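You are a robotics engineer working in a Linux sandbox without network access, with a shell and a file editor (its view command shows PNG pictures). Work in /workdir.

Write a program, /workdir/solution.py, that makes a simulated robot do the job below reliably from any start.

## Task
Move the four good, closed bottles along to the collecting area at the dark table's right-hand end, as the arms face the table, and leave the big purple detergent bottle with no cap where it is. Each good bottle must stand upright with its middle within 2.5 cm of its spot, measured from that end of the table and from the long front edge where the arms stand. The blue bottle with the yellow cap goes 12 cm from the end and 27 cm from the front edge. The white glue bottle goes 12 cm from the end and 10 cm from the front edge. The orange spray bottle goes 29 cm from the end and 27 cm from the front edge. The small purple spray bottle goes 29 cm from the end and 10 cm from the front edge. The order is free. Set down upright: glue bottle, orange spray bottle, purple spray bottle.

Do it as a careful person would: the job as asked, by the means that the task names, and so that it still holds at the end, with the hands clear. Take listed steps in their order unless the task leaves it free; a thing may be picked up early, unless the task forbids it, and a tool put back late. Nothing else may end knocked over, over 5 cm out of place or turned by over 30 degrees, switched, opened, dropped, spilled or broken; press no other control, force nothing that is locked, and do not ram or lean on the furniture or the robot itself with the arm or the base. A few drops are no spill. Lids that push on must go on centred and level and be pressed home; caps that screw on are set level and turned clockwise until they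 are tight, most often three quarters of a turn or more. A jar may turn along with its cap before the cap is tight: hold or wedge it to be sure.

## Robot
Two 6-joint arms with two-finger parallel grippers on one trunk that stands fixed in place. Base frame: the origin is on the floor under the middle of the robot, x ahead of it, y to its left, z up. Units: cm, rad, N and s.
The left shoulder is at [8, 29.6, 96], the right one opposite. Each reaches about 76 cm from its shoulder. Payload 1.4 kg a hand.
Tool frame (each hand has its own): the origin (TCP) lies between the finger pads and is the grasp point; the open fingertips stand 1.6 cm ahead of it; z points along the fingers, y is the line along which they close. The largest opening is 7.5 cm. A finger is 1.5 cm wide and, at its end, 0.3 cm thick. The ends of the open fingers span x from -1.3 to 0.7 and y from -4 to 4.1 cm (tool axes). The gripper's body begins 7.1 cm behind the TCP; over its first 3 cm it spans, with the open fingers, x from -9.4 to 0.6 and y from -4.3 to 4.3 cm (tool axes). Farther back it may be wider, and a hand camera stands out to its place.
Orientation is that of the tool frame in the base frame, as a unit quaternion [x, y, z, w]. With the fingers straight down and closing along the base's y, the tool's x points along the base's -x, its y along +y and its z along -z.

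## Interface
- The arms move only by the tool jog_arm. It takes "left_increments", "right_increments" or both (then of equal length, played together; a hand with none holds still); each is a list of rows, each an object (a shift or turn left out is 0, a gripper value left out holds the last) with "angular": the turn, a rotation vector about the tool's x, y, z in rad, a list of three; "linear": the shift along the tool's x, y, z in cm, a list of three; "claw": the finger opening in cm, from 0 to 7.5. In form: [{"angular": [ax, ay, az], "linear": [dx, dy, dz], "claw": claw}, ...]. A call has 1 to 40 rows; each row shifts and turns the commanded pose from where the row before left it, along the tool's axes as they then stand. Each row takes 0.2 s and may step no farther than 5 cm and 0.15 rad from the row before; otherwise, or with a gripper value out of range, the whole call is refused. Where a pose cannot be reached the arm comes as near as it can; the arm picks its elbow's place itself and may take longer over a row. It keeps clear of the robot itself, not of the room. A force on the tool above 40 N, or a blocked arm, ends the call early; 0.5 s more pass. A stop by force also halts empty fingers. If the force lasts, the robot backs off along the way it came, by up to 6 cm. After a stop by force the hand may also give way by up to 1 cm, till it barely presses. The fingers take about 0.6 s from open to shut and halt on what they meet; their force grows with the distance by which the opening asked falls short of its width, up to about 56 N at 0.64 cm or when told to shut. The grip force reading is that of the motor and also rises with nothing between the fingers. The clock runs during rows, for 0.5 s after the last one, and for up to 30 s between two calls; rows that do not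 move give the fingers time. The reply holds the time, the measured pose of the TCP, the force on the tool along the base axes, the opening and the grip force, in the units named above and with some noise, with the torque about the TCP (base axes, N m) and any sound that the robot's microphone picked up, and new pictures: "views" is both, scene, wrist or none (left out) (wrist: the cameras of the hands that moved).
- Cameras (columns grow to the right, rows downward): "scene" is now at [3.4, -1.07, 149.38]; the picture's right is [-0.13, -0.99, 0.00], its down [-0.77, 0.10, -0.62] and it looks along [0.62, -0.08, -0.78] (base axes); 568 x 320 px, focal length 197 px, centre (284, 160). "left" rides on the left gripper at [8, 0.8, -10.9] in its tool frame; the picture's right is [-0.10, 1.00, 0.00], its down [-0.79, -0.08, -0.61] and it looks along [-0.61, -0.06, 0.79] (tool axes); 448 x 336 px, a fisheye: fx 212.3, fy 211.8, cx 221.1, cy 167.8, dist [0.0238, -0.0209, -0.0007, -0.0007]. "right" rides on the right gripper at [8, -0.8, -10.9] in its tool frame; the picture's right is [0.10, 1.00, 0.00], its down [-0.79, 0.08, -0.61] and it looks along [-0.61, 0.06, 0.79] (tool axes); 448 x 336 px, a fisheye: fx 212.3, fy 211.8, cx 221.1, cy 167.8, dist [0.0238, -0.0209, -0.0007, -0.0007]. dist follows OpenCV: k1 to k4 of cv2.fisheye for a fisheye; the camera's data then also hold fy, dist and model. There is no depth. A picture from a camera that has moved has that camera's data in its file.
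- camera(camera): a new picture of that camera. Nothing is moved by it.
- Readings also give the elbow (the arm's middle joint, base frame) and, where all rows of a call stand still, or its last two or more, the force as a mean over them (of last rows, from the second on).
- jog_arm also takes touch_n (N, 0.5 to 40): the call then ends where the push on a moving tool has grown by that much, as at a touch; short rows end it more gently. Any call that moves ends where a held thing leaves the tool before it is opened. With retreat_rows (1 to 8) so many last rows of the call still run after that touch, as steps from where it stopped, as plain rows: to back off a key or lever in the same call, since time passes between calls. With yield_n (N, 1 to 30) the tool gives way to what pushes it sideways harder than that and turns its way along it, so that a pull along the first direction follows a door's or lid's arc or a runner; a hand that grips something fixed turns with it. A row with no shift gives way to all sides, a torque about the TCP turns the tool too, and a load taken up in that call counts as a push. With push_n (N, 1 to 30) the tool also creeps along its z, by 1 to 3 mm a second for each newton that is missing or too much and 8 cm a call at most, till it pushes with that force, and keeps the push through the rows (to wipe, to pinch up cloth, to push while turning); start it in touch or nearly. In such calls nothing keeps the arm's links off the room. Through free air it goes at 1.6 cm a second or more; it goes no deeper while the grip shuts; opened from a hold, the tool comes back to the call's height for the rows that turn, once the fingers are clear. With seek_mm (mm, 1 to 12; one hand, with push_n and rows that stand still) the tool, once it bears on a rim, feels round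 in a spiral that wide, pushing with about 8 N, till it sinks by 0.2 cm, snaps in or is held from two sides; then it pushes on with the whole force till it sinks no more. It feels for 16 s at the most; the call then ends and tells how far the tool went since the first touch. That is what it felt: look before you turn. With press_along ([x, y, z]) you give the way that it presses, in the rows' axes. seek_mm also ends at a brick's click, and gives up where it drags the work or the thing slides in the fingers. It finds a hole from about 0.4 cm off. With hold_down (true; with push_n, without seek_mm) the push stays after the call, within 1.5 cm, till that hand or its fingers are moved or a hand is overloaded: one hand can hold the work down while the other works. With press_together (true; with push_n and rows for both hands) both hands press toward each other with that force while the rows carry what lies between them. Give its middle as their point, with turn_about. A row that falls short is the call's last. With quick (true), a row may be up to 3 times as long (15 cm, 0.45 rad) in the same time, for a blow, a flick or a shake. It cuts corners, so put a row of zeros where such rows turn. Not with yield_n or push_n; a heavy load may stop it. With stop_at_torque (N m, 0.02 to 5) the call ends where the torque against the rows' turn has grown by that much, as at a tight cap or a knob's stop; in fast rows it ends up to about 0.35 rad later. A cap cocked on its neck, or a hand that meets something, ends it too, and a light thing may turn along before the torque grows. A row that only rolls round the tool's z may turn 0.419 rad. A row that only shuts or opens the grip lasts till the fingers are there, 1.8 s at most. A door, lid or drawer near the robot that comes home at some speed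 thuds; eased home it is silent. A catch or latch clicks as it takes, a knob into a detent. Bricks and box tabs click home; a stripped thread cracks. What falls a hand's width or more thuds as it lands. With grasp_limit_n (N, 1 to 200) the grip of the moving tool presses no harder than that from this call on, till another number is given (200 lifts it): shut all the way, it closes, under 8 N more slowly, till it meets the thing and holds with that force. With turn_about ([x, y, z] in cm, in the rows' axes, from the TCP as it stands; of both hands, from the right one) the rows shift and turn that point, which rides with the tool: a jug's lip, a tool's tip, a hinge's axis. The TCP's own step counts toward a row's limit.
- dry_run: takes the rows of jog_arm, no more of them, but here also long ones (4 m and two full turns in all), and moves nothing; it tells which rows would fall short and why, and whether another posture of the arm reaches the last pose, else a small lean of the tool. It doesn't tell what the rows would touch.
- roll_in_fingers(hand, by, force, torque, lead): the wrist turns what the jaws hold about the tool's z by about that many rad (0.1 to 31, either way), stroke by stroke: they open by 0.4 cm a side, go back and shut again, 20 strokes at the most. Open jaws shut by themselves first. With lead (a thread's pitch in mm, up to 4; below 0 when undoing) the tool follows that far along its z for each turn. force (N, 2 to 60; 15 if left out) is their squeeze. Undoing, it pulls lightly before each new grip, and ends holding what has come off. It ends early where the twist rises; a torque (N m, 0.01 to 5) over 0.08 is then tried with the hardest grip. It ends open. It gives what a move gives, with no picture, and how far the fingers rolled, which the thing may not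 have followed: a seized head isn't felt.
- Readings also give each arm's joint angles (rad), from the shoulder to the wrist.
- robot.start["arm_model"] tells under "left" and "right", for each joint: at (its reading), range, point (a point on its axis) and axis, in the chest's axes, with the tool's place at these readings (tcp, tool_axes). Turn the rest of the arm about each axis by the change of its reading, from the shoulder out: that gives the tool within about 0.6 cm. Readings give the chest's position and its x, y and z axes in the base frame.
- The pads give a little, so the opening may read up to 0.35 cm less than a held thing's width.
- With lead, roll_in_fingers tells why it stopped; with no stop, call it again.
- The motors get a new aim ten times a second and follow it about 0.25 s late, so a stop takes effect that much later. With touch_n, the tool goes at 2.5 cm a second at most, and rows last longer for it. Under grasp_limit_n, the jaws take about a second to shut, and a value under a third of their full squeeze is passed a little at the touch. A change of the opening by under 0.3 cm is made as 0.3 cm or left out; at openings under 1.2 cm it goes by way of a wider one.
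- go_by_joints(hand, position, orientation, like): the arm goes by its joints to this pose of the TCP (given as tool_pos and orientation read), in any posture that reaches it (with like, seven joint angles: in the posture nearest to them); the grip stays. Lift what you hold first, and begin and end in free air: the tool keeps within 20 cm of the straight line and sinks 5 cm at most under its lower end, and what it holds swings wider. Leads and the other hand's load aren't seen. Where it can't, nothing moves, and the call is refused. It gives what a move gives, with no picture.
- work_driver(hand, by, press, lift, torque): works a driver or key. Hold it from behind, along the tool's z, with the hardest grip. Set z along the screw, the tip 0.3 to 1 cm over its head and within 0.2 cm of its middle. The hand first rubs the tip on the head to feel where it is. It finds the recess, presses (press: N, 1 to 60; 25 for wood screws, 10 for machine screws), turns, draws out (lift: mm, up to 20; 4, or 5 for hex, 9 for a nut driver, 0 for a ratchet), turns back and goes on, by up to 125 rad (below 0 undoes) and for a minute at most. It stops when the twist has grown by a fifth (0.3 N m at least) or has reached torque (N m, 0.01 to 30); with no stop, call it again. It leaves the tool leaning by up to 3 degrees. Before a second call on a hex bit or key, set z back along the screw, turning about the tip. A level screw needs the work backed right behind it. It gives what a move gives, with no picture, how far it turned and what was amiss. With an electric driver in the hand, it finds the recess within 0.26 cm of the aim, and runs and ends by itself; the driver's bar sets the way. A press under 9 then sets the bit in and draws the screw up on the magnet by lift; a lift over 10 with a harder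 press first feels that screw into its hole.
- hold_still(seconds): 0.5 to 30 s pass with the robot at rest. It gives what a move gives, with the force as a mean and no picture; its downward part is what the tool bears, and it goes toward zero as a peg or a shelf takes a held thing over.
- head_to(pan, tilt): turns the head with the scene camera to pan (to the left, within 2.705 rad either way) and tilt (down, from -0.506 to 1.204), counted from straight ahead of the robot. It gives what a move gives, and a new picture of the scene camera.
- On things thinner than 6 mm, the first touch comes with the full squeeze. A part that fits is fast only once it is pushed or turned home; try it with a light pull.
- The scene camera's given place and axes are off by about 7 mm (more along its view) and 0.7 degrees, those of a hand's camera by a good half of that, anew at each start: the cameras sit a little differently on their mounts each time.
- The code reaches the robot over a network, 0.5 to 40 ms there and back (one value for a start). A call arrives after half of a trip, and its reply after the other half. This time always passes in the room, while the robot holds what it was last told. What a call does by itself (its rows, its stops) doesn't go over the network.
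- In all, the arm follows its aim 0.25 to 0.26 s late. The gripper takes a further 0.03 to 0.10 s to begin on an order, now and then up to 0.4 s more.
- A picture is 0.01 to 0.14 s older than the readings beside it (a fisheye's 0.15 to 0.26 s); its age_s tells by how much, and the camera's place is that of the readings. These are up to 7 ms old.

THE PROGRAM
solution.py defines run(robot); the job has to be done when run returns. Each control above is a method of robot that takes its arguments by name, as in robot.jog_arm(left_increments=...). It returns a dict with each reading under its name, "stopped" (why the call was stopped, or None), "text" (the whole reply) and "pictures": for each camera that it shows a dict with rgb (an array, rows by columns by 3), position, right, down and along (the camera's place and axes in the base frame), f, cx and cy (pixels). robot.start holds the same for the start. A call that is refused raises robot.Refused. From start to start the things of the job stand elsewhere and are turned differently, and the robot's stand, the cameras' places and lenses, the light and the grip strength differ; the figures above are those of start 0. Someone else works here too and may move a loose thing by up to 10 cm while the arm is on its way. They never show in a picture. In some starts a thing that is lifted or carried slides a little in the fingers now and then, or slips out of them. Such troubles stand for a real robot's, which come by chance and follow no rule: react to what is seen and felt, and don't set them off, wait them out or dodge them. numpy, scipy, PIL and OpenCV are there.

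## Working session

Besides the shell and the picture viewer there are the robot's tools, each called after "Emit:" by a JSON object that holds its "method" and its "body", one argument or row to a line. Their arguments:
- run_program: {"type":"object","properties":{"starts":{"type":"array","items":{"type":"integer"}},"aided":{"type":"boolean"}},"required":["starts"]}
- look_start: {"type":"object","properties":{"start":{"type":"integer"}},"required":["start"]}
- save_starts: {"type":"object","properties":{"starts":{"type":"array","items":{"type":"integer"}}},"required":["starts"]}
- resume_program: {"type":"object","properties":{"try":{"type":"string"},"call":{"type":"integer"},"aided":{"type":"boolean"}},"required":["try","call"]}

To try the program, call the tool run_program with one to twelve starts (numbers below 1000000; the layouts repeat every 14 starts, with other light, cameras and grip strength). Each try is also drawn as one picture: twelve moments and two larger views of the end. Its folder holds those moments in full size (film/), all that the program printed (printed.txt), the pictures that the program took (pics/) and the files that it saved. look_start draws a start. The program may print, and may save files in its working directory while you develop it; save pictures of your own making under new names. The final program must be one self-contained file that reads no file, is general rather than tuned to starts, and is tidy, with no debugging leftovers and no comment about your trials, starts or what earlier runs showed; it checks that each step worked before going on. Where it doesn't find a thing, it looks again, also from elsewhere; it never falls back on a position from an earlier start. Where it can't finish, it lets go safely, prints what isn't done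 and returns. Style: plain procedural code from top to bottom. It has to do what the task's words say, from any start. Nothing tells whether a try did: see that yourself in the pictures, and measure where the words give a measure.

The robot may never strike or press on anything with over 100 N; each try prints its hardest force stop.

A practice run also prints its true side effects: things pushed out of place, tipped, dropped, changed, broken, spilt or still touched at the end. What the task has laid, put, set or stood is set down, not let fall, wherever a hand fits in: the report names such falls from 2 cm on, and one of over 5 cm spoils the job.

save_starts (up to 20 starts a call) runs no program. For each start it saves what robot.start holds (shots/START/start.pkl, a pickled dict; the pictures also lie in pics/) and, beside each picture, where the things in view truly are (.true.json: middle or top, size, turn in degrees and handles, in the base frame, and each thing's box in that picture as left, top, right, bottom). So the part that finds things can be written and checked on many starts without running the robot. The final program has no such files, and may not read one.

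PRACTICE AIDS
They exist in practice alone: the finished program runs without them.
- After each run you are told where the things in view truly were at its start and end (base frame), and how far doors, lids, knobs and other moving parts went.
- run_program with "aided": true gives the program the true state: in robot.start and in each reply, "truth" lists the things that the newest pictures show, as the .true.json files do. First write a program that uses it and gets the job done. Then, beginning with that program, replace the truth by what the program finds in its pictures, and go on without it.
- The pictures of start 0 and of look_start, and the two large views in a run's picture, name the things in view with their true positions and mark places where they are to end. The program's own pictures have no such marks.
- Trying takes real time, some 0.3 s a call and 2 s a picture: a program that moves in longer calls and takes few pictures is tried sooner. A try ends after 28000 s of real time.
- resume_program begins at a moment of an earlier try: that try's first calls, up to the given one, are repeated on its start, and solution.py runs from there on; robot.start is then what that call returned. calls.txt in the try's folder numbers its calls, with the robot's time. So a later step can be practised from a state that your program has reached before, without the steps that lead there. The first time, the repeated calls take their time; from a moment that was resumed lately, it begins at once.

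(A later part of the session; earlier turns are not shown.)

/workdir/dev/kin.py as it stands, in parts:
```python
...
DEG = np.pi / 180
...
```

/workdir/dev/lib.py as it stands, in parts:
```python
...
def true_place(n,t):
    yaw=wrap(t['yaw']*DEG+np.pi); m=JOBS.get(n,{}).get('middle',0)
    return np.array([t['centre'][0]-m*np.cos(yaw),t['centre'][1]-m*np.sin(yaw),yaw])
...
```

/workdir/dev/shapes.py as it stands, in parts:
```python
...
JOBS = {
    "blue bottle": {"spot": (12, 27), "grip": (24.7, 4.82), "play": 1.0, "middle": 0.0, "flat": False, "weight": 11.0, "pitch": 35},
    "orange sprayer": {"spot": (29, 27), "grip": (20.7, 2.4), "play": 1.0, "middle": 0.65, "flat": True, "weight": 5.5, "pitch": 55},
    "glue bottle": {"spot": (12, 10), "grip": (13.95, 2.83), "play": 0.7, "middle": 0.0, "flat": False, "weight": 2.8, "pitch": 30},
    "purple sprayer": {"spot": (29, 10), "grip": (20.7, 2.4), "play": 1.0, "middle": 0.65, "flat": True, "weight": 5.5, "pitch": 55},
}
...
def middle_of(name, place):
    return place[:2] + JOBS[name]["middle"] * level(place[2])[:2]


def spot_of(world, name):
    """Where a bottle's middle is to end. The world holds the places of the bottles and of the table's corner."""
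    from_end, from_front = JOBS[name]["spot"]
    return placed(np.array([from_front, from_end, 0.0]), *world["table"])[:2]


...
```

```bash
cd /workdir && cat dev/plan.py dev/move.py
```

```text
# ---------------------------------------------------------------- planning

# Balls (x, y, z, radius) that cover the hand, in tool axes: the fingers, the body and the camera's stalk.
HAND_BALLS = np.array([
    (-0.3, 4.0, 0.6, 1.2), (-0.3, -4.0, 0.6, 1.2), (-1.3, 4.4, -2.4, 2.0), (-1.3, -4.4, -2.4, 2.0),
    (-1.5, 4.6, -5.8, 2.4), (-1.5, -4.6, -5.8, 2.4), (-6.5, 4.2, -7.0, 2.8), (-6.5, -4.2, -7.0, 2.8),
    (-4.3, 0, -11, 3.4), (-4.3, 0, -15, 3.2), (-4.3, 0, -19, 3.4), (-10, 0, -17, 4.0),
    (1, 0, -12, 1.2), (4.5, 0, -12, 1.2), (8.3, 0, -11.8, 2.4)])
STAND_OFF = 11.0
LIFT = 2.2


def obstacles(world, but=None):
    points = [placed(SKIN[name], *world[name]) for name in SHAPES if name in world and name != but]
    return {"bottles": cKDTree(np.vstack(points + [np.zeros((1, 3))])), "table": world["table"]}


def strain(hand, poses, around, held=None):
    """A cost for each pose, for being near a joint's limit or near an obstacle; over 1000 it is impossible.

    held is (name, the bottle's yaw less the hand's heading) for a bottle in the hand."""
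    shape, poses = poses.shape[:-1], poses.reshape(-1, 5)
    joints = pose_joints(hand, poses)
    points, _, tcp, axes = arm_chain(hand, joints)
    both = np.stack([joints, joints + give_under(hand, joints, 1.15 * JOBS[held[0]]["weight"] if held else 0.0)])
    slack = np.minimum(both - JOINT_LOW, JOINT_HIGH - both).min(axis=(0, 2))
    forearm = np.linspace(points[:, 2], points[:, 3], 5, axis=1)
    centres = np.concatenate([poses[:, None, :3] + HAND_BALLS[:, :3] @ axes.transpose(0, 2, 1), forearm], axis=1)
    radii = np.r_[HAND_BALLS[:, 3], 6.0, np.full(4, 4.3)]
    room = (centres[..., 2] - radii).min(axis=1) - TABLE_Z + 1
    if held:
        x, y, z, heading = poses.T[:4, :, None]
        centres = np.concatenate([centres, placed(HULL[held[0]], x, y, heading + held[1], z - JOBS[held[0]]["grip"][0])], axis=1)
        radii = np.r_[radii, np.full(len(HULL[held[0]]), 0.7)]
        for inward in around["table"][2] + np.array([0, np.pi / 2]):
            room = np.minimum(room, (poses[:, :2] - around["table"][:2]) @ level(inward)[:2] - 2)
    room = np.minimum(room, (around["bottles"].query(centres, distance_upper_bound=11.0)[0] - radii).min(axis=1))
    cost = np.clip(5 - room, 0, None) ** 2 + 60 * np.clip(0.3 - slack, 0, None) ** 2
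    return (cost + 1000 * ((room < 0.5) | (slack < 0))).reshape(shape)


def route(hand, start, end, around, held=None):
    """Four way points from start to end and their cost. A held bottle stays level and low all the way."""
    rng = np.random.default_rng(0)
    spread = np.array([9, 9, 0, 0.35, 0] if held else [9, 9, 7, 0.35, 0.25])
    best = np.linspace(start, end, 4)
    for scale in (1.0, 1.0, 0.6, 0.35):
        ways = np.repeat(best[None], 50, axis=0)
        ways[1:, 1:3] += scale * spread * (0.8 * rng.normal(size=(49, 1, 5)) + 0.6 * rng.normal(size=(49, 2, 5)))
        costs = strain(hand, np.linspace(ways[:, :-1], ways[:, 1:], 12, axis=2), around, held).reshape(len(ways), -1)
        length = np.linalg.norm(np.diff(ways, axis=1) * [1, 1, 1, 15, 15], axis=2).sum(axis=1)
        costs = costs.max(axis=1) + 2 * costs.mean(axis=1) + 0.04 * length
        best = ways[costs.argmin()]
    return best, costs.min()


def backed_off(poses, distance):
    """Poses moved back along the way by which the hand comes to a bottle and leaves it."""
    slope = np.maximum(poses[..., 4, None], 20 * DEG)
    back = np.sin(slope) * UP - np.cos(slope) * level(poses[..., 3])
    return poses + distance * np.concatenate([back, np.zeros_like(back[..., :2])], axis=-1)


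def grips_at(name, xy, hand):
    """All the hand's poses worth trying on a bottle that stands there: pitches by headings."""
    job = JOBS[name]
    towards = np.arctan2(*(xy - ARM_BASE[hand][:2])[::-1])
    pitch, heading = np.meshgrid(np.arange(0, job["pitch"] + 1, 5) * DEG, towards + np.arange(-100, 101, 5) * DEG, indexing="ij")
    return np.stack(np.broadcast_arrays(xy[0], xy[1], TABLE_Z + job["grip"][0], heading, pitch), axis=-1), heading - towards


def access_cost(hand, grips, around, held):
    """The cost of coming to these grips with open fingers, and of holding the bottle there."""
    coming = strain(hand, np.stack([backed_off(grips, d) for d in np.linspace(0, STAND_OFF, 5)]), around).max(axis=0)
    return np.maximum(coming, strain(hand, grips + [0, 0, LIFT, 0, 0], around, held))


def grip_choices(world, name, hand, xy, failed):
    """The best pairs of poses to take a bottle and to stand it at xy: (cost, pick, put, held), cheapest first.

    Poses like those in failed, which did not get a bottle, cost more."""
    job, place, around = JOBS[name], world[name], obstacles(world, name)
    picks, swing = grips_at(name, place[:2], hand)
    pick_cost = 0.5 * swing ** 2 + 2 * (picks[..., 4] - job["pitch"] * DEG / 2) ** 2
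    for pose in failed:
        pick_cost = pick_cost + 8 * np.exp(-np.sum(((picks - pose) / [3, 3, 3, 0.4, 0.25]) ** 2, axis=-1))
    if job["flat"]:
        skew = np.abs(wrap(picks[..., 3] - place[2]))
        skew = np.minimum(skew, 2.5 * (np.pi - skew) + 15 * DEG)
        pick_cost = pick_cost + (skew / (8 * DEG)) ** 2 + 1000 * (skew > 36 * DEG)
    pick_cost = pick_cost + access_cost(hand, picks, around, None)
    puts, swing = grips_at(name, xy, hand)
    choices = []
    for row, column in enumerate(pick_cost.argmin(axis=1)):
        if pick_cost[row, column] < 1000:
            pick = picks[row, column]
            turn = wrap(place[2] - pick[3])
            held = (name, turn - wrap(turn, np.pi) if job["flat"] else turn)
            puts[row, :, :2] -= job["middle"] * level(puts[row, :, 3] + held[1])[:, :2]
            put_cost = swing[row] ** 2 + access_cost(hand, puts[row], around, held)
            choices.append((pick_cost[row, column] + put_cost.min(), pick, puts[row, put_cost.argmin()], held))
    return sorted((choice for choice in choices if choice[0] < 1000), key=lambda choice: choice[0])


def moved(world, name, put, held):
    return {**world, name: np.array([put[0], put[1], put[3] + held[1]])}


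def plan_carry(world, name, hand, xy, failed):
    """The whole way of one hand that takes a bottle to xy, or None."""
    for cost, pick, put, held in grip_choices(world, name, hand, xy, failed)[:3]:
        lift = [0, 0, LIFT, 0, 0]
        carry, carry_cost = route(hand, pick + lift, put + lift, obstacles(world, name), held)
        come, come_cost = route(hand, PARK[hand], backed_off(pick, STAND_OFF), obstacles(world))
        leave_cost = route(hand, backed_off(put, STAND_OFF), PARK[hand], obstacles(moved(world, name, put, held)))[1]
        if max(carry_cost, come_cost, leave_cost) < 1000:
            return {"name": name, "hand": hand, "pick": pick, "put": put, "held": held, "come": come, "last": True,
                    "cost": cost + 0.3 * (carry_cost + come_cost + leave_cost)}
    return None


def cheapest(plans):
    return min((plan for plan in plans if plan), key=lambda plan: plan["cost"], default=None)


def plan_relay(world, name, failed):
    """The first of two carries, for a bottle that no hand can take to its spot in one."""
    options = []
    for xy in placed(grid([10, 18], [29, 39, 49], [0]), *world["table"])[:, :2]:
        for hand, other in (("left", "right"), ("right", "left")):
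            for cost, _, put, held in grip_choices(world, name, hand, xy, failed)[:1]:
                onward = grip_choices(moved(world, name, put, held), name, other, spot_of(world, name), [])
                if onward:
                    options.append((cost + onward[0][0], onward[0][0], hand, xy))
    for _, onward, hand, xy in sorted(options, key=lambda option: option[0])[:4]:
        plan = plan_carry(world, name, hand, xy, failed)
        if plan:
            return {**plan, "last": False, "cost": plan["cost"] + onward + 6}
    return None


def plan_next(world, names, failed):
    """The next carry: of the first of these bottles that is easy to move, else the least hard one."""
    plans = []
    for name in names:
        plan = cheapest(plan_carry(world, name, hand, spot_of(world, name), failed) for hand in ARM_BASE)
        if plan is None or plan["cost"] > 20:
            plan = cheapest([plan, plan_relay(world, name, failed)])
        if plan and plan["cost"] <= 20:
            return plan
        plans.append(plan)
    return cheapest(plans)


# ---------------------------------------------------------------- moving a hand

def tool_place(reading, hand):
    return np.array(reading[hand + "_tool_pos"]), Rotation.from_quat(reading[hand + "_orientation"]).as_matrix()


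def hand_pose(reading, hand):
    tcp, axes = tool_place(reading, hand)
    heading = np.arctan2(-axes[0, 1], axes[1, 1])
    return np.r_[tcp, heading, np.arctan2(-axes[2, 2], axes[:, 2] @ level(heading))]


def arm_state(reading, hand):
    """What is kept of an arm: the pose it is to hold, the weight it bears, a trim of its joints, its last command."""
    return {"pose": hand_pose(reading, hand), "load": 0.0, "trim": np.zeros(6), "command": tool_place(reading, hand)}


def commands(hand, poses, loads, trims):
    """The places and axes to command, so that the soft arm comes to these poses with these weights on it."""
    joints = pose_joints(hand, poses)
    joints = np.clip(joints + give_under(hand, joints, loads) + trims, JOINT_LOW - 0.05, JOINT_HIGH + 0.05)
    return list(zip(*arm_chain(hand, joints)[2:]))


def drive(rig, hand, ways, step=3.0, load=None, trim=None):
    """Moves a hand through way points, by at most step cm a row, easing in and out. True if it went all the way."""
    arm = rig[hand]
    ways = np.vstack([arm["pose"], ways])
    load = arm["load"] if load is None else load
    trim = arm["trim"] if trim is None else trim
    along = np.r_[0, np.cumsum(np.linalg.norm(np.diff(ways, axis=0) * [1, 1, 1, 35, 35], axis=1) + 1e-6)]
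    length = along[-1] + abs(load - arm["load"]) + 35 * np.abs(trim - arm["trim"]).max()
    share = (1 - np.cos(np.linspace(0, np.pi, int(length * np.pi / 2 / step) + 3)[1:])) / 2
    poses = np.stack([np.interp(share * along[-1], along, column) for column in ways.T], axis=1)
    rows = []
    for tcp, axes in commands(hand, poses, arm["load"] + share * (load - arm["load"]), arm["trim"] + np.outer(share, trim - arm["trim"])):
        shift = (tcp - arm["command"][0]) @ arm["command"][1]
        turn = Rotation.from_matrix(arm["command"][1].T @ axes).as_rotvec()
        parts = 1 + int(max(np.linalg.norm(shift) / 4.9, np.linalg.norm(turn) / 0.145))
        rows += [{"linear": Rotation.from_rotvec(-turn * k / parts).apply(shift / parts).tolist(), "angular": (turn / parts).tolist()}
                 for k in range(parts)]
        arm["command"] = (tcp, axes)
    arm.update(pose=ways[-1], load=load, trim=trim)
    for first in range(0, len(rows), 40):
        rig["now"] = rig["robot"].jog_arm(**{hand + "_increments": rows[first:first + 40]})
        if rig["now"]["stopped"]:
            rig[hand] = arm_state(rig["now"], hand)
            return False
        if "short" in rig["now"]["text"]:
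            arm["pose"] = hand_pose(rig["now"], hand)
            arm["command"] = commands(hand, arm["pose"][None], load, trim)[0]
            return False
    return True


def settle(rig, hand, within=0.3):
    """Trims the joints' commands until the hand reads as near its pose as their friction lets it."""
    for _ in range(2):
        arm, (tcp, axes) = rig[hand], tool_place(rig["now"], hand)
        if np.linalg.norm(tcp - arm["pose"][:3]) < within:
            return
        miss = pose_joints(hand, arm["pose"][None])[0] - joints_for(hand, tcp[None], axes[None])[0]
        drive(rig, hand, arm["pose"], trim=np.clip(arm["trim"] + 0.8 * miss, -0.15, 0.15))


def set_fingers(rig, hand, opening):
    rig["now"] = rig["robot"].jog_arm(**{hand + "_increments": [{"claw": opening}, {}, {}]}, grasp_limit_n=40)
    return rig["now"][hand + "_width"]
```

```bash
cd /workdir && cat dev/job.py dev/devlog.py dev/lib.py dev/simplan.py
```

```text
# ---------------------------------------------------------------- the job

HEAD_VIEWS = ((0.1, 0.8), (0.45, 0.85), (-0.25, 0.95), (0.0, 0.6))
SURE = 0.42  # the least match of a thing that counts as found
SAG = 0.04  # how much lower the hand truly is than it reads, for each cm of further reach


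def look(rig, camera):
    return view_of(rig["robot"].camera(camera=camera)["pictures"][camera])


def survey(rig):
    """The places of the table's corner and of the standing bottles; the head turns to look for what is missing."""
    world = {}
    for pan, tilt in HEAD_VIEWS:
        rig["now"] = rig["robot"].head_to(pan=pan, tilt=tilt)
        view = look(rig, "scene")
        for name in [name for name in ("table", *SHAPES) if name not in world]:
            place, match = find_table(view) if name == "table" else find_standing(view, name)
            trace(rig, "seen", name, place=place, match=match)  #DEV
            if match > SURE:
                world[name] = place
        if len(world) > len(SHAPES):
            break
    if (pan, tilt) != HEAD_VIEWS[0]:
        rig["now"] = rig["robot"].head_to(pan=HEAD_VIEWS[0][0], tilt=HEAD_VIEWS[0][1])
    return world


def moved_by_others(rig, world):
    """The bottles that the head camera plainly sees somewhere else than they were, with their new places."""
    view, changes = look(rig, "scene"), {}
    for name in [name for name in SHAPES if name in world]:
        place, match = find_standing(view, name)
        before = fit_outline(view, name, *upright(world[name]), 0.1 * STANDING, (2, 1.5))[2]
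        if match > max(SURE, before + 0.15) and 2.0 < np.linalg.norm(place[:2] - world[name][:2]) < 13:
            changes[name] = place
    return changes


def grip_point(name, origin, axes):
    return origin + JOBS[name]["grip"][0] * axes[:, 2]


def hanging(name, grip):
    """How far a bottle's place of grip lies below the TCP. A grip is the bottle's origin and axes in the tool's frame."""
    return -grip_point(name, *grip) @ grip[1][:, 2]


def in_hand(rig, hand, name, grip, shifts, spread):
    """Finds a held bottle at one of these shifts from a grip. Gives the grip as it is, and the match."""
    view, (tcp, tool) = look(rig, hand), tool_place(rig["now"], hand)
    origin, axes = tcp + tool @ grip[0], tool @ grip[1]
    origin = origin + best_shift(view, name, origin, axes, shifts @ tool.T)
    origin, axes, match = fit_outline(view, name, origin, axes, spread, (6, 4, 3, 3))
    trace(rig, "closed" if len(shifts) > 100 else "held", name, hand, origin=origin, axes=axes, match=match)  #DEV
    return ((origin - tcp) @ tool, tool.T @ axes), match


def closed_grip(rig, hand, name, origin, axes):
    """How the fingers hold a bottle that stood there before they shut, centred it and squared it."""
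    tcp, tool = tool_place(rig["now"], hand)
    origin, axes = (origin - tcp) @ tool, tool.T @ axes
    if JOBS[name]["flat"]:
        axes = axes @ Rotation.from_rotvec(wrap(np.arctan2(axes[1, 1], axes[1, 0]) - np.pi / 2, np.pi) * UP).as_matrix()
    origin[1] -= grip_point(name, origin, axes)[1]
    shifts = grid(np.linspace(-1.5, 1.5, 21), np.linspace(-0.6, 0.6, 9), np.linspace(-1.2, 1.2, 9))
    return in_hand(rig, hand, name, (origin, axes), shifts, np.array([1, 1, 1, 0.05, 0.05, 0.15]))


def held_grip(rig, hand, name, grip):
    """How the fingers hold a bottle now, which may have slid down in them."""
    shifts = np.outer(np.arange(-3, 0.5, 0.1), grip[1][:, 2])
    return in_hand(rig, hand, name, grip, shifts, np.array([0.1, 0.1, 0.3, 0.04, 0.04, 0.02]))


def full_width(rig, hand, name):
    return abs(rig["now"][hand + "_width"] - JOBS[name]["grip"][1]) < 0.3


def let_go(rig, hand):
    set_fingers(rig, hand, min(OPEN, rig["now"][hand + "_width"] + 0.8))
    set_fingers(rig, hand, OPEN)


def take(rig, plan, world):
    """Brings the fingers round a bottle, guided by the hand's camera, and shuts them. Gives the grip, or None."""
    hand, name, pick = plan["hand"], plan["name"], plan["pick"].copy()
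    origin, axes = upright(world[name])
    for distance, within in ((STAND_OFF, 4.5), (6.0, 1.8), (2.5, 1.3), (0.0, 1.0), (0.0, 1.3), (0.0, 1.3), (0.0, 1.3)):
        if not drive(rig, hand, backed_off(pick, distance), 2):
            return None
        settle(rig, hand)
        origin, axes, match = find_ahead(look(rig, hand), name, origin, axes, within)
        trace(rig, f"d{distance:.0f}", name, hand, origin=origin, axes=axes, match=match)  #DEV
        seen = grip_point(name, origin, axes)
        if match < (0.5 if distance > 3 else 0.3) or np.linalg.norm(seen - pick[:3]) > 1.6 * within + 0.8:
            return None
        pick[:3] = seen
        miss = (seen - rig["now"][hand + "_tool_pos"]) @ Rotation.from_rotvec(pick[3] * UP).as_matrix()
        if distance == 0 and np.all(np.abs(miss) < [0.7, 0.6, 0.6 * JOBS[name]["play"]]):
            set_fingers(rig, hand, 0.0)
            grip, match = closed_grip(rig, hand, name, origin, axes)
            if full_width(rig, hand, name) and abs(hanging(name, grip)) < 0.8 * JOBS[name]["play"]:
                return grip
            let_go(rig, hand)
    return None


def bear(rig, hand, name):
    """Adjusts the weight that the arm is told to bear, within reason, until the hand is at its height."""
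    weight = JOBS[name]["weight"]
    for _ in range(5):
        low = rig[hand]["pose"][2] - rig["now"][hand + "_tool_pos"][2]
        load = np.clip(rig[hand]["load"] + np.clip(low, -1, 1), 0.8 * weight - 1.2, 1.25 * weight + 1.2)
        if abs(low) < 0.4 or abs(load - rig[hand]["load"]) < 0.05:
            break
        if not drive(rig, hand, rig[hand]["pose"], 1, load=load):
            return False
    return True


def standing_height(hand, pose, start):
    """The height that the hand reads at this pose with the bottle on the table, from what it read at the start."""
    reach, start_reach = (np.linalg.norm(p[:2] - ARM_BASE[hand][:2]) for p in (pose, start))
    return start[2] + SAG * (reach - start_reach)


def set_down(rig, hand, height):
    """Lowers the bottle, lets the table take its weight and leaves the arm without strain at the height it has then."""
    pose = rig[hand]["pose"].copy()
    pose[2] = height - 0.5
    drive(rig, hand, pose, 0.5)
    drive(rig, hand, pose, 1, load=-1.0)
    pose[2] = rig["now"][hand + "_tool_pos"][2]
    drive(rig, hand, pose, 1, load=0.0)


def carry(rig, hand, name, grip, ways):
    """Lifts the bottle a little, takes it along the way points in short stages, and sets it down.

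    It is set down early if it slides too far in the fingers. Gives the grip if it got to the end, else None."""
    start, first = hand_pose(rig["now"], hand), hanging(name, grip)
    along = np.r_[0, np.cumsum(np.linalg.norm(np.diff(ways, axis=0) * [1, 1, 0, 12, 12], axis=1) + 1e-6)]
    marks = np.linspace(0, along[-1], int(along[-1] / 10) + 2)
    slide = 0.0
    for last, mark in zip(np.r_[0, marks], marks):
        steps = np.r_[along[(along > last) & (along < mark)], mark]
        stage = np.stack([np.interp(steps, along, column) for column in ways.T], axis=1)
        stage[:, 2] = [standing_height(hand, pose, start) + LIFT + slide for pose in stage]
        going = drive(rig, hand, stage, 2) if mark else drive(rig, hand, stage, 1, load=JOBS[name]["weight"])
        going = going and bear(rig, hand, name) and full_width(rig, hand, name)
        if going:
            now, match = held_grip(rig, hand, name, grip)
            slide = max(0.0, hanging(name, now) - first)
            going = match > 0.25 and first + slide < 1.2 * JOBS[name]["play"]
        if not going:
            rig["now"] = rig["robot"].hold_still(seconds=1.0)
            break
    if rig["now"][hand + "_width"] < 0.3:
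        trace(rig, "lost", name, hand)  #DEV
        rig[hand] = arm_state(rig["now"], hand)
        return None
    set_down(rig, hand, standing_height(hand, rig[hand]["pose"], start) + slide)
    trace(rig, "down", name, hand)  #DEV
    return now if going else None


def deliver(rig, plan, world, grip):
    """Carries the held bottle to where the plan wants it, and on by what the head camera then shows to be missing."""
    hand, name, held = plan["hand"], plan["name"], plan["held"]
    shift = np.r_[rig[hand]["pose"][:3] - plan["pick"][:3], 0, 0]
    lift = np.array([0, 0, LIFT, 0, 0])
    ways, cost = route(hand, plan["pick"] + lift, plan["put"] + lift, obstacles(world, name), held)
    grip = carry(rig, hand, name, grip, ways + np.outer([1, 1, 0.7, 0.5], shift)) if cost < 1000 else None
    for limit in (1.0, 1.2):
        if grip is None or not plan["last"]:
            return
        place, match = find_near(look(rig, "scene"), name, moved(world, name, plan["put"], held)[name], 4.0)
        miss = spot_of(world, name) - middle_of(name, place)
        trace(rig, "near", name, hand, place=place, match=match, miss=miss, shift=shift)  #DEV
        if match < 0.4 or np.linalg.norm(miss) < limit:
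            return
        grip = carry(rig, hand, name, grip, rig[hand]["pose"] + np.outer([0, 1], np.r_[miss, 0, 0, 0]))


def withdraw(rig, hand, name, world):
    """Opens the fingers, backs away from the bottle and parks the hand."""
    if rig["now"][hand + "_width"] < OPEN - 0.3:
        let_go(rig, hand)
        trace(rig, "open", name, hand)  #DEV
    distance = np.linalg.norm(rig[hand]["pose"][:3] - grip_point(name, *upright(world[name])))
    drive(rig, hand, backed_off(rig[hand]["pose"], np.clip(STAND_OFF + 3 - distance, 0, STAND_OFF)), 2)
    drive(rig, hand, route(hand, rig[hand]["pose"], PARK[hand], obstacles(world))[0], 4, trim=np.zeros(6))


def move_bottle(rig, plan, world):
    """One try at a planned carry; it ends with the hand empty and parked. True if the bottle was taken."""
    hand, name, grip = plan["hand"], plan["name"], None
    trace(rig, "plan", name, plan=plan, world=world)  #DEV
    arrived = drive(rig, hand, plan["come"], 4)
    changes = moved_by_others(rig, world)
    trace(rig, "changes", name, changes=changes, match=0)  #DEV
    if arrived and not changes:
        grip = take(rig, plan, world)
        changes = moved_by_others(rig, world)
        trace(rig, "changes", name, changes=changes, match=0)  #DEV
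    world = {**world, **changes}
    if grip:
        deliver(rig, plan, world, grip)
        world = moved(world, name, rig[hand]["pose"], plan["held"])
    withdraw(rig, hand, name, world)
    return grip is not None


def run(robot):
    robot = Logged(robot)  #DEV
    rig = {"robot": robot, "now": robot.start, **{hand: arm_state(robot.start, hand) for hand in ARM_BASE}}
    for hand in ARM_BASE:
        _, y, z, _, pitch = rig[hand]["pose"]
        drive(rig, hand, [[23, y, z + 1, 0, pitch], [23, y, 104, 0, 70 * DEG], PARK[hand]])
    world, failed = survey(rig), []
    for _ in range(20):
        names = [name for name in JOBS if name in world and "table" in world and off_spot(world, name) > 1.4]
        plan = plan_next(world, names, failed)
        if plan is None:
            break
        failed = [] if move_bottle(rig, plan, world) else failed + [plan["pick"]]
        world = survey(rig)
    for name in JOBS:
        if "table" not in world or name not in world:
            print(f"Not done: the {name} or the table's corner is not to be seen standing.")
        elif off_spot(world, name) > 2.5:
            print(f"Not done: the {name} stands {off_spot(world, name):.1f} cm from its spot.")
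    finish(rig, world)  #DEV

import pickle,traceback
np.set_printoptions(precision=1,suppress=True,linewidth=200)
NM={'fabric softener':'blue bottle','glue bottle':'glue bottle','stain spray bottle':'orange sprayer','linen spray bottle':'purple sprayer','laundry detergent':'detergent'}
LOG=[]; TR={}; LAST={}
def note(r):
    for t in r.get('truth',[]):
        if t['name'] in NM: TR[NM[t['name']]]={**t,'t':LAST.get('t',0)}
        if t['name']=='table right end': TR['corner']=np.array(t['top'][:2])-[19.5,19]
class Logged:
    def __init__(s,r): s.r=r; s.start=r.start; note(r.start)
    def __getattr__(s,k):
        def f(**a):
            r=getattr(s.r,k)(**a); LAST['n']=LAST.get('n',0)+1
            if 't' in r: LAST['t']=r['t']
            note(r)
            if k=='camera': LAST['pic']=r['pictures'][a['camera']]
            if k=='jog_arm' and (r['stopped'] or 'short' in r['text']): print('  !! call',LAST['n'],r['stopped'],[l for l in r['text'].split('\n') if 'short' in l])
            return r
        return f
def tplace(n):
    t=TR[n]; yaw=wrap(t['yaw']*DEG+np.pi); m=JOBS.get(n,{}).get('middle',0)
    return np.array([t['centre'][0]-m*np.cos(yaw),t['centre'][1]-m*np.sin(yaw),yaw])
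def trace(rig,tag,name,hand=None,**k):
    now={q:v for q,v in rig['now'].items() if q not in('pictures','text','truth')}
    pic=LAST.get('pic') if 'match' in k else None
    LOG.append(dict(tag=tag,name=name,hand=hand,now=now,pic=pic,T=dict(TR),arm=dict(rig[hand]) if hand else None,call=LAST.get('n'),**k))
    s=f"{LAST.get('n')} {tag:6s} {name[:2]}"
    if tag=='plan':
        p=k['plan']; rig['name']=name; print(f"PLAN {name} {p['hand']} {p['pick']/[1,1,1,DEG,DEG]} {p['put']/[1,1,1,DEG,DEG]} c{p['cost']:.0f}"); return
    if tag=='seen' and k['match']>.5: return
    if tag=='changes':
        if k['changes']: print(LAST['n'],'CHANGES',k['changes'],{n:TR[n]['centre'] for n in k['changes'] if n in TR})
        return
    if 'match' in k: s+=f" m{k['match']:.2f}"
    if hand:
        tcp,tool=tool_place(rig['now'],hand); s+=f" err{tcp-rig[hand]['pose'][:3]} z{tcp[2]:.1f} L{rig[hand]['load']:.1f} w{now[hand+'_width']}"
        if 'origin' in k: s+=f" grip{(grip_point(name,k['origin'],k['axes'])-tcp)@tool}"
    for q in('slide','miss','place'):
        if q in k: s+=f" {q}{np.round(k[q],1)}"
    if name in TR and 'match' in k: t=TR[name]; s+=f" | {t['centre'][:2]} tilt{t['tilt']} foot{t['foot_top_z'][0]-80:.1f}"
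    print(s)
    if tag=='open': pickle.dump(LOG,open('log.pkl','wb'))
def finish(rig,world):
    pickle.dump(LOG,open('log.pkl','wb'))
    print(' '*1800)
    print('TRIES',' '.join((e['name'][:2]+'/'+e['plan']['hand'][0]) if e['tag']=='plan' else e['tag'] if e['tag'] in('lost','near') else 'MOVED' if e.get('changes') else '' for e in LOG if e['tag'] in('plan','lost','near') or e.get('changes')))
    if 'table' in world: print('FINAL seen',{n[:2]:np.round(middle_of(n,world[n])-spot_of(world,n),1).tolist() for n in JOBS if n in world})
    if 'corner' in TR: print('FINAL true',{n[:2]:(np.round(TR[n]['centre'][:2]-TR['corner']-JOBS[n]['spot'][::-1],1).tolist(),TR[n]['tilt']) for n in JOBS})
import pickle,time,sys,json,glob
exec(''.join(open(f'/workdir/dev/{n}.py').read() for n in ('kin','shapes','vision','plan','move','job')))
np.set_printoptions(precision=2,suppress=True,linewidth=170)
def true_place(n,t):
    yaw=wrap(t['yaw']*DEG+np.pi); m=JOBS.get(n,{}).get('middle',0)
    return np.array([t['centre'][0]-m*np.cos(yaw),t['centre'][1]-m*np.sin(yaw),yaw])
def draw(view,fits,box=None,s=3,text=''):
    im=cv2.resize((255*(view['rgb']/255)**.7).astype(np.uint8)[...,::-1],None,fx=s,fy=s,interpolation=cv2.INTER_CUBIC)
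    for n,o,a in fits:
        p,nr,c=outline(view,n,o,a)
        for u in project(view,o+p@a.T): cv2.circle(im,tuple(np.round((u+.5)*s-.5).astype(int).tolist()),1 if s>3 else 0,(0,255,0),-1)
    if box is not None: im=im[int(box[1]*s):int(box[3]*s),int(box[0]*s):int(box[2]*s)].copy()
    if 'dist' in view: im=cv2.rotate(im,cv2.ROTATE_180)
    cv2.putText(im,text,(3,14),0,.5,(0,0,255),1)
    return im
def tile(ims,cols,out='/workdir/pics/m.png'):
    H=max(i.shape[0] for i in ims);W=max(i.shape[1] for i in ims)
    M=np.zeros(((len(ims)+cols-1)//cols*H,cols*W,3),np.uint8)
    for k,i in enumerate(ims): M[k//cols*H:k//cols*H+i.shape[0],k%cols*W:k%cols*W+i.shape[1]]=i
    cv2.imwrite(out,M)
NM={'fabric softener':'blue bottle','glue bottle':'glue bottle','stain spray bottle':'orange sprayer','linen spray bottle':'purple sprayer','laundry detergent':'detergent'}
def truth_of(r,T=None):
    T={} if T is None else T
    for t in r.get('truth',[]):
        if t['name'] in NM: T[NM[t['name']]]=t
        if t['name']=='table right end': T['corner']=np.array(t['top'][:2])-[19.5,19]
    return T
exec(open('/workdir/dev/lib.py').read())
def layout(s):
    T={}
    for c in ['scene','left','right']: truth_of({'truth':json.load(open(f'shots/{s}/pics/000_{c}.true.json'))['things']},T)
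    return {**{n:true_place(n,T[n]) for n in SHAPES},'table':np.r_[T['corner'],0]}
def room(h,poses,ar):
    c=poses[:,None,:3]+HAND_BALLS[:,:3]@tool_axes(poses).transpose(0,2,1)
    return min(9,(ar['bottles'].query(c)[0]-HAND_BALLS[:,3]).min())
if __name__=='__main__':
  for s in map(int,sys.argv[1:]):
    w=layout(s); t0=time.time(); out=[]
    for it in range(9):
        names=[n for n in JOBS if off_spot(w,n)>1]
        if not names: break
        p=plan_next(w,names,[])
        if not p: out.append('STUCK'); break
        ar=obstacles(w,p['name']); r1=room(p['hand'],np.linspace(p['come'][:-1],p['come'][1:],12).reshape(-1,5),ar); r2=room(p['hand'],np.linspace(p['come'][-1],p['pick'],12),ar)
        out.append(f"{p['name'][:2]}/{p['hand'][0]} p{p['pick'][4]/DEG:.0f} h{p['pick'][3]/DEG:.0f}>{p['put'][3]/DEG:.0f}"+('' if p['last'] else f"@{p['put'][:2]}")+f" c{p['cost']:.0f} r{r1:.0f},{r2:.0f}")
        w=moved(w,p['name'],p['put'],p['held'])
    print(s,' | '.join(out),f'{time.time()-t0:.0f}s',flush=True)
```

```bash
cd /workdir && grep -v '^ *$' runs/009_start46/printed.txt | cut -c1-200 | grep -E 'PLAN|near|TRIES|FINAL|!!' | head -80
```

```text
PLAN blue bottle right [ 51.3  23.3 104.7  84.6   0. ] [ 62.4 -25.7 104.7   4.4   0. ] c7
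52 near   bl m0.79 err[0.2 0.3 0. ] z103.8 L0.0 w4.7 miss[ 0.  -2.3] place[ 62.4 -23.4   0.1] | [60.5, -24.1] tilt3 foot-0.1
61 near   bl m0.81 err[0.2 0.2 0. ] z103.9 L0.0 w4.7 miss[-0.1 -0.1] place[ 62.6 -25.6   0.1] | [60.6, -26.4] tilt4 foot-0.2
PLAN glue bottle right [43.3 15.3 94.  50.5 25. ] [ 45.4 -25.7  94.   21.2  25. ] c2
104 near   gl m0.66 err[0.5 0.2 0. ] z92.8 L0.0 w2.81 miss[-4.9  2.7] place[ 50.3 -28.4   0. ] | [44.4, -25.6] tilt2 foot0.0
114 near   gl m0.64 err[0.4 0.2 0. ] z92.9 L0.0 w2.8 miss[ 1.  -0.3] place[ 44.5 -25.4   0. ] | [39.4, -23.0] tilt1 foot0.0
PLAN glue bottle right [ 40.7 -22.8  94.  -13.3  25. ] [ 45.4 -25.7  94.   21.2  25. ] c2
146 near   gl m0.55 err[0.1 0.  0. ] z92.7 L0.0 w2.93 miss[-3.9  3.4] place[ 49.3 -29.1  -2.7] | [44.0, -26.3] tilt3 foot-0.1
155 near   gl m0.57 err[ 0.2 -0.2  0. ] z92.7 L0.0 w2.79 miss[-0.6 -0.5] place[ 46.1 -25.2  -2.7] | [40.1, -22.8] tilt1 foot0.0
PLAN glue bottle right [ 41.7 -22.8  94.  -13.5  25. ] [ 45.4 -25.7  94.   -8.8  25. ] c1
184 near   gl m0.56 err[0.3 0.1 0. ] z93.1 L0.0 w2.84 miss[-3.9  2.7] place[ 49.4 -28.4   0.6] | [44.1, -25.5] tilt1 foot0.0
193 near   gl m0.59 err[0.4 0.2 0. ] z93.2 L0.0 w2.83 miss[-0.4 -0.6] place[ 45.9 -25.1   0.6] | [40.2, -22.8] tilt0 foot0.0
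PLAN glue bottle right [ 41.6 -22.8  94.   36.4  25. ] [ 45.4 -25.7  94.   21.2  25. ] c1
222 near   gl m0.62 err[0.2 0.1 0. ] z93.0 L0.0 w2.74 miss[-4.   2.6] place[ 49.4 -28.3   0.3] | [44.1, -25.5] tilt1 foot0.0
231 near   gl m0.58 err[0.3 0.  0. ] z93.1 L0.0 w2.74 miss[ 0.2 -0.4] place[ 45.2 -25.3   0.3] | [40.2, -22.9] tilt1 foot0.0
PLAN glue bottle right [ 41.5 -22.7  94.  -13.4  25. ] [ 45.4 -25.7  94.   21.2  25. ] c1
263 near   gl m0.64 err[ 0.  -0.1  0. ] z93.1 L0.0 w2.87 miss[-4.5  3.5] place[ 49.9 -29.2   0.9] | [43.7, -26.5] tilt3 foot-0.1
272 near   gl m0.64 err[ 0.2 -0.1  0. ] z93.2 L0.0 w2.86 miss[ 0.4 -0.4] place[ 45.1 -25.3   0.9] | [39.4, -23.0] tilt2 foot0.0
PLAN glue bottle right [ 41.  -23.3  94.   35.8  25. ] [ 45.4 -25.7  94.   21.2  25. ] c2
303 near   gl m0.61 err[ 0.5 -0.2  0. ] z92.9 L0.0 w2.8 miss[-4.2  3.1] place[ 49.7 -28.8   0.5] | [44.3, -25.8] tilt1 foot0.0
312 near   gl m0.71 err[0.6 0.1 0.1] z93.0 L0.0 w2.79 miss[-0.1 -1.3] place[ 45.5 -24.4   0.5] | [40.1, -22.4] tilt1 foot0.0
PLAN glue bottle right [ 41.  -23.5  94.   35.6  25. ] [ 45.4 -25.7  94.   -8.8  25. ] c2
351 near   gl m0.42 err[0.4 0.1 0. ] z93.2 L0.0 w2.72 miss[-4.4  1.3] place[ 49.8 -27.   -0.1] | [44.5, -24.5] tilt3 foot0.0
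360 near   gl m0.54 err[0.5 0.1 0. ] z93.3 L0.0 w2.69 miss[-1.   0.1] place[ 46.4 -25.8  -0.1] | [40.3, -23.2] tilt4 foot0.0
PLAN glue bottle right [ 41.9 -22.7  94.  -13.5  25. ] [ 45.4 -25.7  94.   21.2  25. ] c1
391 near   gl m0.68 err[-0.1  0.1  0. ] z92.9 L0.0 w2.73 miss[-3.4  3.1] place[ 48.8 -28.8  -2.7] | [43.5, -26.0] tilt2 foot0.0
400 near   gl m0.68 err[0.2 0.1 0. ] z93.0 L0.0 w2.72 miss[-0.1 -0.4] place[ 45.5 -25.3  -2.7] | [40.3, -23.0] tilt1 foot0.0
PLAN glue bottle right [ 41.8 -22.8  94.  -13.6  25. ] [ 45.4 -25.7  94.   -8.8  25. ] c1
430 near   gl m0.52 err[0.  0.1 0. ] z93.1 L0.0 w2.81 miss[-4.6  3.3] place[ 50.  -29.    0.6] | [43.9, -25.4] tilt1 foot0.0
439 near   gl m0.57 err[ 0.3 -0.1  0. ] z93.3 L0.0 w2.81 miss[-0.1 -1.2] place[ 45.5 -24.5   0.6] | [39.5, -22.1] tilt2 foot-0.1
PLAN glue bottle right [ 41.  -22.7  94.   36.8  25. ] [ 45.4 -25.7  94.   21.2  25. ] c2
480 near   gl m0.59 err[ 0.2 -0.1  0. ] z93.1 L0.0 w2.84 miss[-3.9  2.8] place[ 49.4 -28.5   0.3] | [44.2, -25.8] tilt1 foot0.0
489 near   gl m0.52 err[ 0.4 -0.1  0. ] z93.1 L0.0 w2.84 miss[-0.9 -0.7] place[ 46.3 -25.    0.3] | [40.5, -22.7] tilt1 foot0.0
PLAN glue bottle right [ 41.9 -22.6  94.  -13.3  25. ] [ 45.4 -25.5  94.   -8.6  25. ] c1
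520 near   gl m0.45 err[0.2 0.1 0. ] z93.2 L0.0 w2.86 miss[-3.8  2.7] place[ 49.2 -28.2   0.4] | [44.1, -25.4] tilt1 foot0.0
529 near   gl m0.57 err[0.4 0.1 0. ] z93.4 L0.0 w2.84 miss[-1.1 -0.4] place[ 46.5 -25.1   0.4] | [40.4, -22.7] tilt1 foot0.0
PLAN glue bottle right [ 41.9 -22.6  94.   36.7  25. ] [ 45.4 -25.7  94.   21.2  25. ] c1
558 near   gl m0.69 err[0.3 0.1 0. ] z92.9 L0.0 w2.8 miss[-3.8  2.3] place[ 49.2 -28.    0.2] | [44.0, -25.4] tilt1 foot0.0
567 near   gl m0.63 err[0.4 0.1 0. ] z93.0 L0.0 w2.8 miss[-0.9  0.1] place[ 46.4 -25.8   0.2] | [40.3, -23.3] tilt1 foot0.0
PLAN glue bottle right [ 41.8 -23.2  94.   35.7  25. ] [ 45.4 -25.7  94.   21.2  25. ] c1
596 near   gl m0.52 err[ 0.3 -0.2  0. ] z92.9 L0.0 w2.81 miss[-3.8  2.7] place[ 49.3 -28.4  -0.1] | [44.1, -25.8] tilt1 foot0.0
605 near   gl m0.64 err[ 0.3 -0.   0. ] z93.0 L0.0 w2.81 miss[ 0.5 -0.9] place[ 45.  -24.8  -0.1] | [40.3, -22.8] tilt1 foot0.0
PLAN glue bottle right [ 41.6 -22.5  94.   36.8  25. ] [ 45.4 -25.7  94.   21.2  25. ] c1
635 near   gl m0.44 err[ 0.2 -0.1  0. ] z93.0 L0.0 w2.83 miss[-3.4  2.4] place[ 48.9 -28.1   2.8] | [44.1, -25.7] tilt1 foot0.0
644 near   gl m0.42 err[ 0.4 -0.1  0. ] z93.0 L0.0 w2.83 miss[ 0.  -0.2] place[ 45.4 -25.5   2.8] | [40.9, -23.2] tilt1 foot0.0
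PLAN glue bottle right [ 42.4 -23.1  94.   35.8  25. ] [ 45.4 -25.7  94.   21.2  25. ] c1
674 near   gl m0.70 err[0.3 0.  0. ] z92.9 L0.0 w2.84 miss[-0.7  0.5] place[ 46.2 -26.2   2.6] | [44.2, -25.6] tilt1 foot0.0
PLAN purple sprayer left [ 43.1  39.7 100.7  64.7  20. ] [ 45.   -8.2 100.7 -44.5  20. ] c22
716 near   pu m0.86 err[-0.2  0.   0.1] z102.8 L0.0 w2.39 miss[-0.1 -0.6] place[45.1 -7.6 -0.8] | [44.6, -8.3] tilt4 foot-0.2
PLAN orange sprayer left [ 51.7  36.6 100.7  63.2  20. ] [ 62.   -8.2 100.7 -44.4  20. ] c15
759 near   or m0.56 err[0.2 0.  0. ] z102.9 L0.0 w2.39 miss[-1.2 -1. ] place[63.2 -7.2 -0.8] | [61.9, -8.0] tilt3 foot-0.2
771 near   or m0.59 err[ 0.3 -0.2  0. ] z102.9 L0.0 w2.39 miss[-2.1  0.5] place[64.1 -8.8 -0.8] | [61.2, -9.2] tilt2 foot-0.1
PLAN orange sprayer left [ 59.1  -7.9 100.7 -50.5  20. ] [ 62.   -8.2 100.7 -44.4  20. ] c10
809 near   or m0.54 err[ 0.3 -0.2  0. ] z103.1 L0.0 w2.39 miss[-2.2 -0.1] place[64.2 -8.2 -0.8] | [62.1, -8.8] tilt2 foot0.0
818 near   or m0.44 err[ 0.4 -0.2  0. ] z103.1 L0.0 w2.39 miss[-2.2  0.1] place[64.2 -8.4 -0.8] | [60.1, -8.9] tilt2 foot0.0
PLAN orange sprayer left [ 58.6  -8.5 100.7 -51.2  20. ] [ 62.   -8.2 100.7 -44.4  20. ] c13
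863 near   or m0.51 err[ 0.1 -0.4  0.1] z103.0 L0.0 w2.39 miss[-3.   0.7] place[65.  -8.9 -0.8] | [61.9, -9.5] tilt2 foot0.0
874 near   or m0.36 err[ 0.4 -0.3  0. ] z102.9 L0.0 w2.39 miss[-2.  -0.3] place[64.  -7.9 -0.8] | [59.4, -8.5] tilt2 foot-0.1
TRIES bl/r near near gl/r near near gl/r near near gl/r near near gl/r near near gl/r near near gl/r near near gl/r near near gl/r near near gl/r near near gl/r near near gl/r near near gl/r near near
FINAL seen {'bl': [0.2, -0.1], 'or': [-2.1, 0.2], 'gl': [0.2, 0.2], 'pu': [-0.3, 0.6]}
FINAL true {'bl': ([0.0, 0.3], 0), 'or': ([-1.8, 0.1], 0), 'gl': ([0.2, 0.5], 0), 'pu': ([-0.2, 0.7], 0)}
```

```bash
cd /workdir && nproc && cat > /tmp/a.py <<'E'
exec(open('/workdir/dev/lib.py').read())
for run in sys.argv[1:]:
    L=pickle.load(open(f'runs/{run}/log.pkl','rb'))
    print(run)
    cur={}
    for e in L:
        if e['tag']=='seen':
            T=e['T']
            if e['name']=='table': print(); print(e['call'],'tab',np.round(e['place'][:2]-T['corner'],1),f"{e['place'][2]/DEG:.1f}",end=' '); tab=e['place']
            elif e['name'] in JOBS:
                n=e['name']; t=true_place(n,T[n])
                seen=middle_of(n,e['place'])-spot_of({'table':tab},n); tru=np.array(T[n]['centre'][:2])-T['corner']-JOBS[n]['spot'][::-1]
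                print(f"| {n[:2]} m{e['match']:.2f}", np.round(seen-tru,1), '*'+str(np.round(tru,1)) if np.linalg.norm(tru)<4 else '',end=' ')
    print()
E
python3 /tmp/a.py 009_start46 009_start44
```

```text
2
009_start46

4 tab [1.4 0.3] 0.0 | bl m0.67 [-0.2 -0.2]  | gl m0.80 [-0.   0.1]  | or m0.77 [-0.2 -0.1]  | pu m0.62 [-0.2 -0. ]  
67 tab [1.4 0.3] 0.0 | bl m0.75 [ 0.2 -0.4] *[0.  0.3] | gl m0.83 [0.1 0.1]  | or m0.77 [-0.3 -0.1]  | pu m0.66 [-0.2 -0.1]  
120 tab [1.4 0.3] 0.0 | bl m0.79 [ 0.2 -0.4] *[0.  0.3] | gl m0.81 [-0.1 -0.3]  | or m0.75 [-0.2 -0.1]  | pu m0.64 [-0.1 -0. ]  
161 tab [1.4 0.3] 0.0 | bl m0.76 [ 0.1 -0.3] *[0.  0.3] | gl m0.80 [ 0.  -0.3]  | or m0.78 [-0.3 -0.1]  | pu m0.66 [-0.2 -0.1]  
199 tab [1.4 0.3] 0.0 | bl m0.74 [ 0.2 -0.4] *[0.  0.3] | gl m0.78 [-0.  -0.3]  | or m0.79 [-0.3 -0.1]  | pu m0.64 [-0.1 -0. ]  
237 tab [1.4 0.3] 0.0 | bl m0.78 [ 0.2 -0.4] *[0.  0.3] | gl m0.80 [-0.  -0.3]  | or m0.79 [-0.3 -0.1]  | pu m0.61 [-0.1  0. ]  
278 tab [1.4 0.3] 0.0 | bl m0.78 [ 0.1 -0.3] *[0.  0.3] | gl m0.79 [-0.  -0.4]  | or m0.77 [-0.3 -0.1]  | pu m0.66 [-0.1 -0.1]  
325 tab [1.4 0.3] 0.0 | bl m0.77 [ 0.2 -0.4] *[0.  0.3] | gl m0.77 [-0.  -0.4]  | or m0.77 [-0.3 -0.2]  | pu m0.62 [-0.1 -0. ]  
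366 tab [1.4 0.3] 0.0 | bl m0.78 [ 0.2 -0.4] *[0.  0.3] | gl m0.81 [ 0.  -0.4]  | or m0.79 [-0.3 -0.1]  | pu m0.62 [-0.1 -0. ]  
406 tab [1.4 0.3] 0.0 | bl m0.73 [ 0.2 -0.4] *[0.  0.3] | gl m0.81 [-0.  -0.3]  | or m0.78 [-0.2 -0. ]  | pu m0.60 [-0.1 -0. ]  
453 tab [1.4 0.3] 0.0 | bl m0.76 [ 0.2 -0.4] *[0.  0.3] | gl m0.79 [-0.1 -0.3]  | or m0.80 [-0.2 -0. ]  | pu m0.62 [-0.1 -0. ]  
495 tab [1.4 0.5] 0.0 | bl m0.76 [ 0.1 -0.5] *[0.  0.3] | gl m0.76 [ 0.  -0.5]  | or m0.74 [-0.2 -0.1]  | pu m0.67 [-0.1 -0.2]  
535 tab [1.4 0.3] 0.0 | bl m0.79 [ 0.1 -0.3] *[0.  0.3] | gl m0.78 [ 0.1 -0.4]  | or m0.77 [-0.2 -0.1]  | pu m0.66 [-0.1 -0.1]  
573 tab [1.4 0.3] 0.0 | bl m0.78 [ 0.2 -0.4] *[0.  0.3] | gl m0.78 [ 0.1 -0.4]  | or m0.82 [-0.2 -0.1]  | pu m0.68 [-0.2 -0. ]  
611 tab [1.4 0.3] 0.0 | bl m0.76 [ 0.1 -0.4] *[0.  0.3] | gl m0.81 [ 0.1 -0.3]  | or m0.78 [-0.3 -0.1]  | pu m0.64 [-0.1  0. ]  
650 tab [1.4 0.3] 0.0 | bl m0.76 [ 0.  -0.1] *[0.  0.3] | gl m0.81 [ 0.  -0.4]  | or m0.77 [-0.2 -0. ]  | pu m0.65 [-0.1 -0. ]  
680 tab [1.4 0.3] 0.0 | bl m0.76 [ 0.2 -0.4] *[0.  0.3] | gl m0.84 [-0.  -0.4] *[0.2 0.5] | or m0.77 [-0.2 -0.1]  | pu m0.61 [-0.1 -0. ]  
722 tab [1.4 0.3] 0.0 | bl m0.76 [ 0.1 -0.4] *[0.  0.3] | gl m0.84 [-0.  -0.4] *[0.2 0.5] | or m0.79 [-0.3 -0.2]  | pu m0.64 [-0.2 -0. ] *[-0.2  0.7] 
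785 tab [1.4 0.3] 0.0 | bl m0.78 [ 0.2 -0.3] *[0.  0.3] | gl m0.83 [ 0.  -0.3] *[0.2 0.5] | or m0.55 [-0.5  0.4] *[-2.4  0. ] | pu m0.60 [-0.  -0.1] *[-0.2  0.7] 
832 tab [1.4 0.3] 0.0 | bl m0.75 [ 0.1 -0.2] *[0.  0.3] | gl m0.83 [ 0.  -0.4] *[0.2 0.5] | or m0.56 [-0.6  0.3] *[-2.8 -0.5] | pu m0.61 [-0.1 -0.1] *[-0.2  0.7] 
880 tab [1.4 0.3] 0.0 | bl m0.71 [ 0.2 -0.4] *[0.  0.3] | gl m0.83 [-0.  -0.3] *[0.2 0.5] | or m0.55 [-0.3  0.1] *[-1.8  0.1] | pu m0.59 [-0.1 -0.1] *[-0.2  0.7] 
009_start44

4 tab [-1.4  2.6] -0.4 | bl m0.75 [-0.2 -1.3]  | gl m0.76 [ 0.2 -1.4]  | or m0.61 [-0.1 -1.7]  | pu m0.66 [-0.  -1.8]  
53 tab [-1.4  2.6] -0.4 | bl m0.79 [-0.9 -0.5] *[0.3 0.7] | gl m0.77 [ 0.2 -1.4]  | or m0.61 [-0.1 -1.7]  | pu m0.69 [-0.  -1.8]  
94 tab [-1.4  2.6] -0.4 | bl m0.80 [-0.9 -0.4] *[0.3 0.7] | gl m0.85 [ 0.  -0.8] *[-0.2  2.2] | or m0.61 [-0.1 -1.7]  | pu m0.68 [-0.  -1.8]  
144 tab [-1.2  2.6] 0.0 | bl m0.80 [-1.  -0.6] *[0.3 0.7] | gl m0.84 [-0.2 -0.9] *[-0.2  2.2] | or m0.71 [-0.3 -1.7]  | pu m0.80 [-0.2 -1.2] *[0.  3.5] 
174 tab [-1.2  2.4] 0.0 | bl m0.81 [-1.  -0.4] *[0.3 0.7] | gl m0.85 [-0.2 -0.7] *[-0.2  2.2] | or m0.70 [-0.3 -1.5]  | pu m0.80 [-0.2 -1. ] *[-0.1  2. ] 
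213 tab [-1.2  2.4] 0.0 | bl m0.78 [-1.  -0.5] *[0.3 0.7] | gl m0.85 [-0.1 -0.8]  | or m0.73 [-0.3 -1.5]  | pu m0.78 [-0.2 -1. ] *[-0.1  2. ] 
238 tab [-1.2  2.4] 0.0 | bl m0.79 [-1.  -0.5] *[0.3 0.7] | gl m0.83 [-0.  -0.7] *[-2.4  1.9] | or m0.72 [-0.3 -1.5]  | pu m0.79 [-0.2 -1. ] *[-0.1  2. ] 
284 tab [-1.2  2.4] 0.0 | bl m0.79 [-1.  -0.5] *[0.3 0.7] | gl m0.85 [ 0.  -0.7]  | or m0.74 [-0.3 -1.6]  | pu m0.78 [-0.2 -1. ] *[-0.1  2. ] 
324 tab [-1.2  2.6] 0.0 | bl m0.78 [-1.1 -0.6] *[0.3 0.7] | gl m0.83 [-0.1 -0.9] *[0.5 0.8] | or m0.74 [-0.3 -1.7]  | pu m0.79 [-0.2 -1.2] *[-0.1  2. ] 
384 tab [-1.2  2.6] 0.0 | bl m0.79 [-1.  -0.6] *[0.3 0.7] | gl m0.82 [-0.1 -0.9] *[0.5 0.8] | or m0.81 [-1.1 -0.9] *[1.4 0.9] | pu m0.73 [-0.2 -1.2] *[-0.1  2. ] 
```

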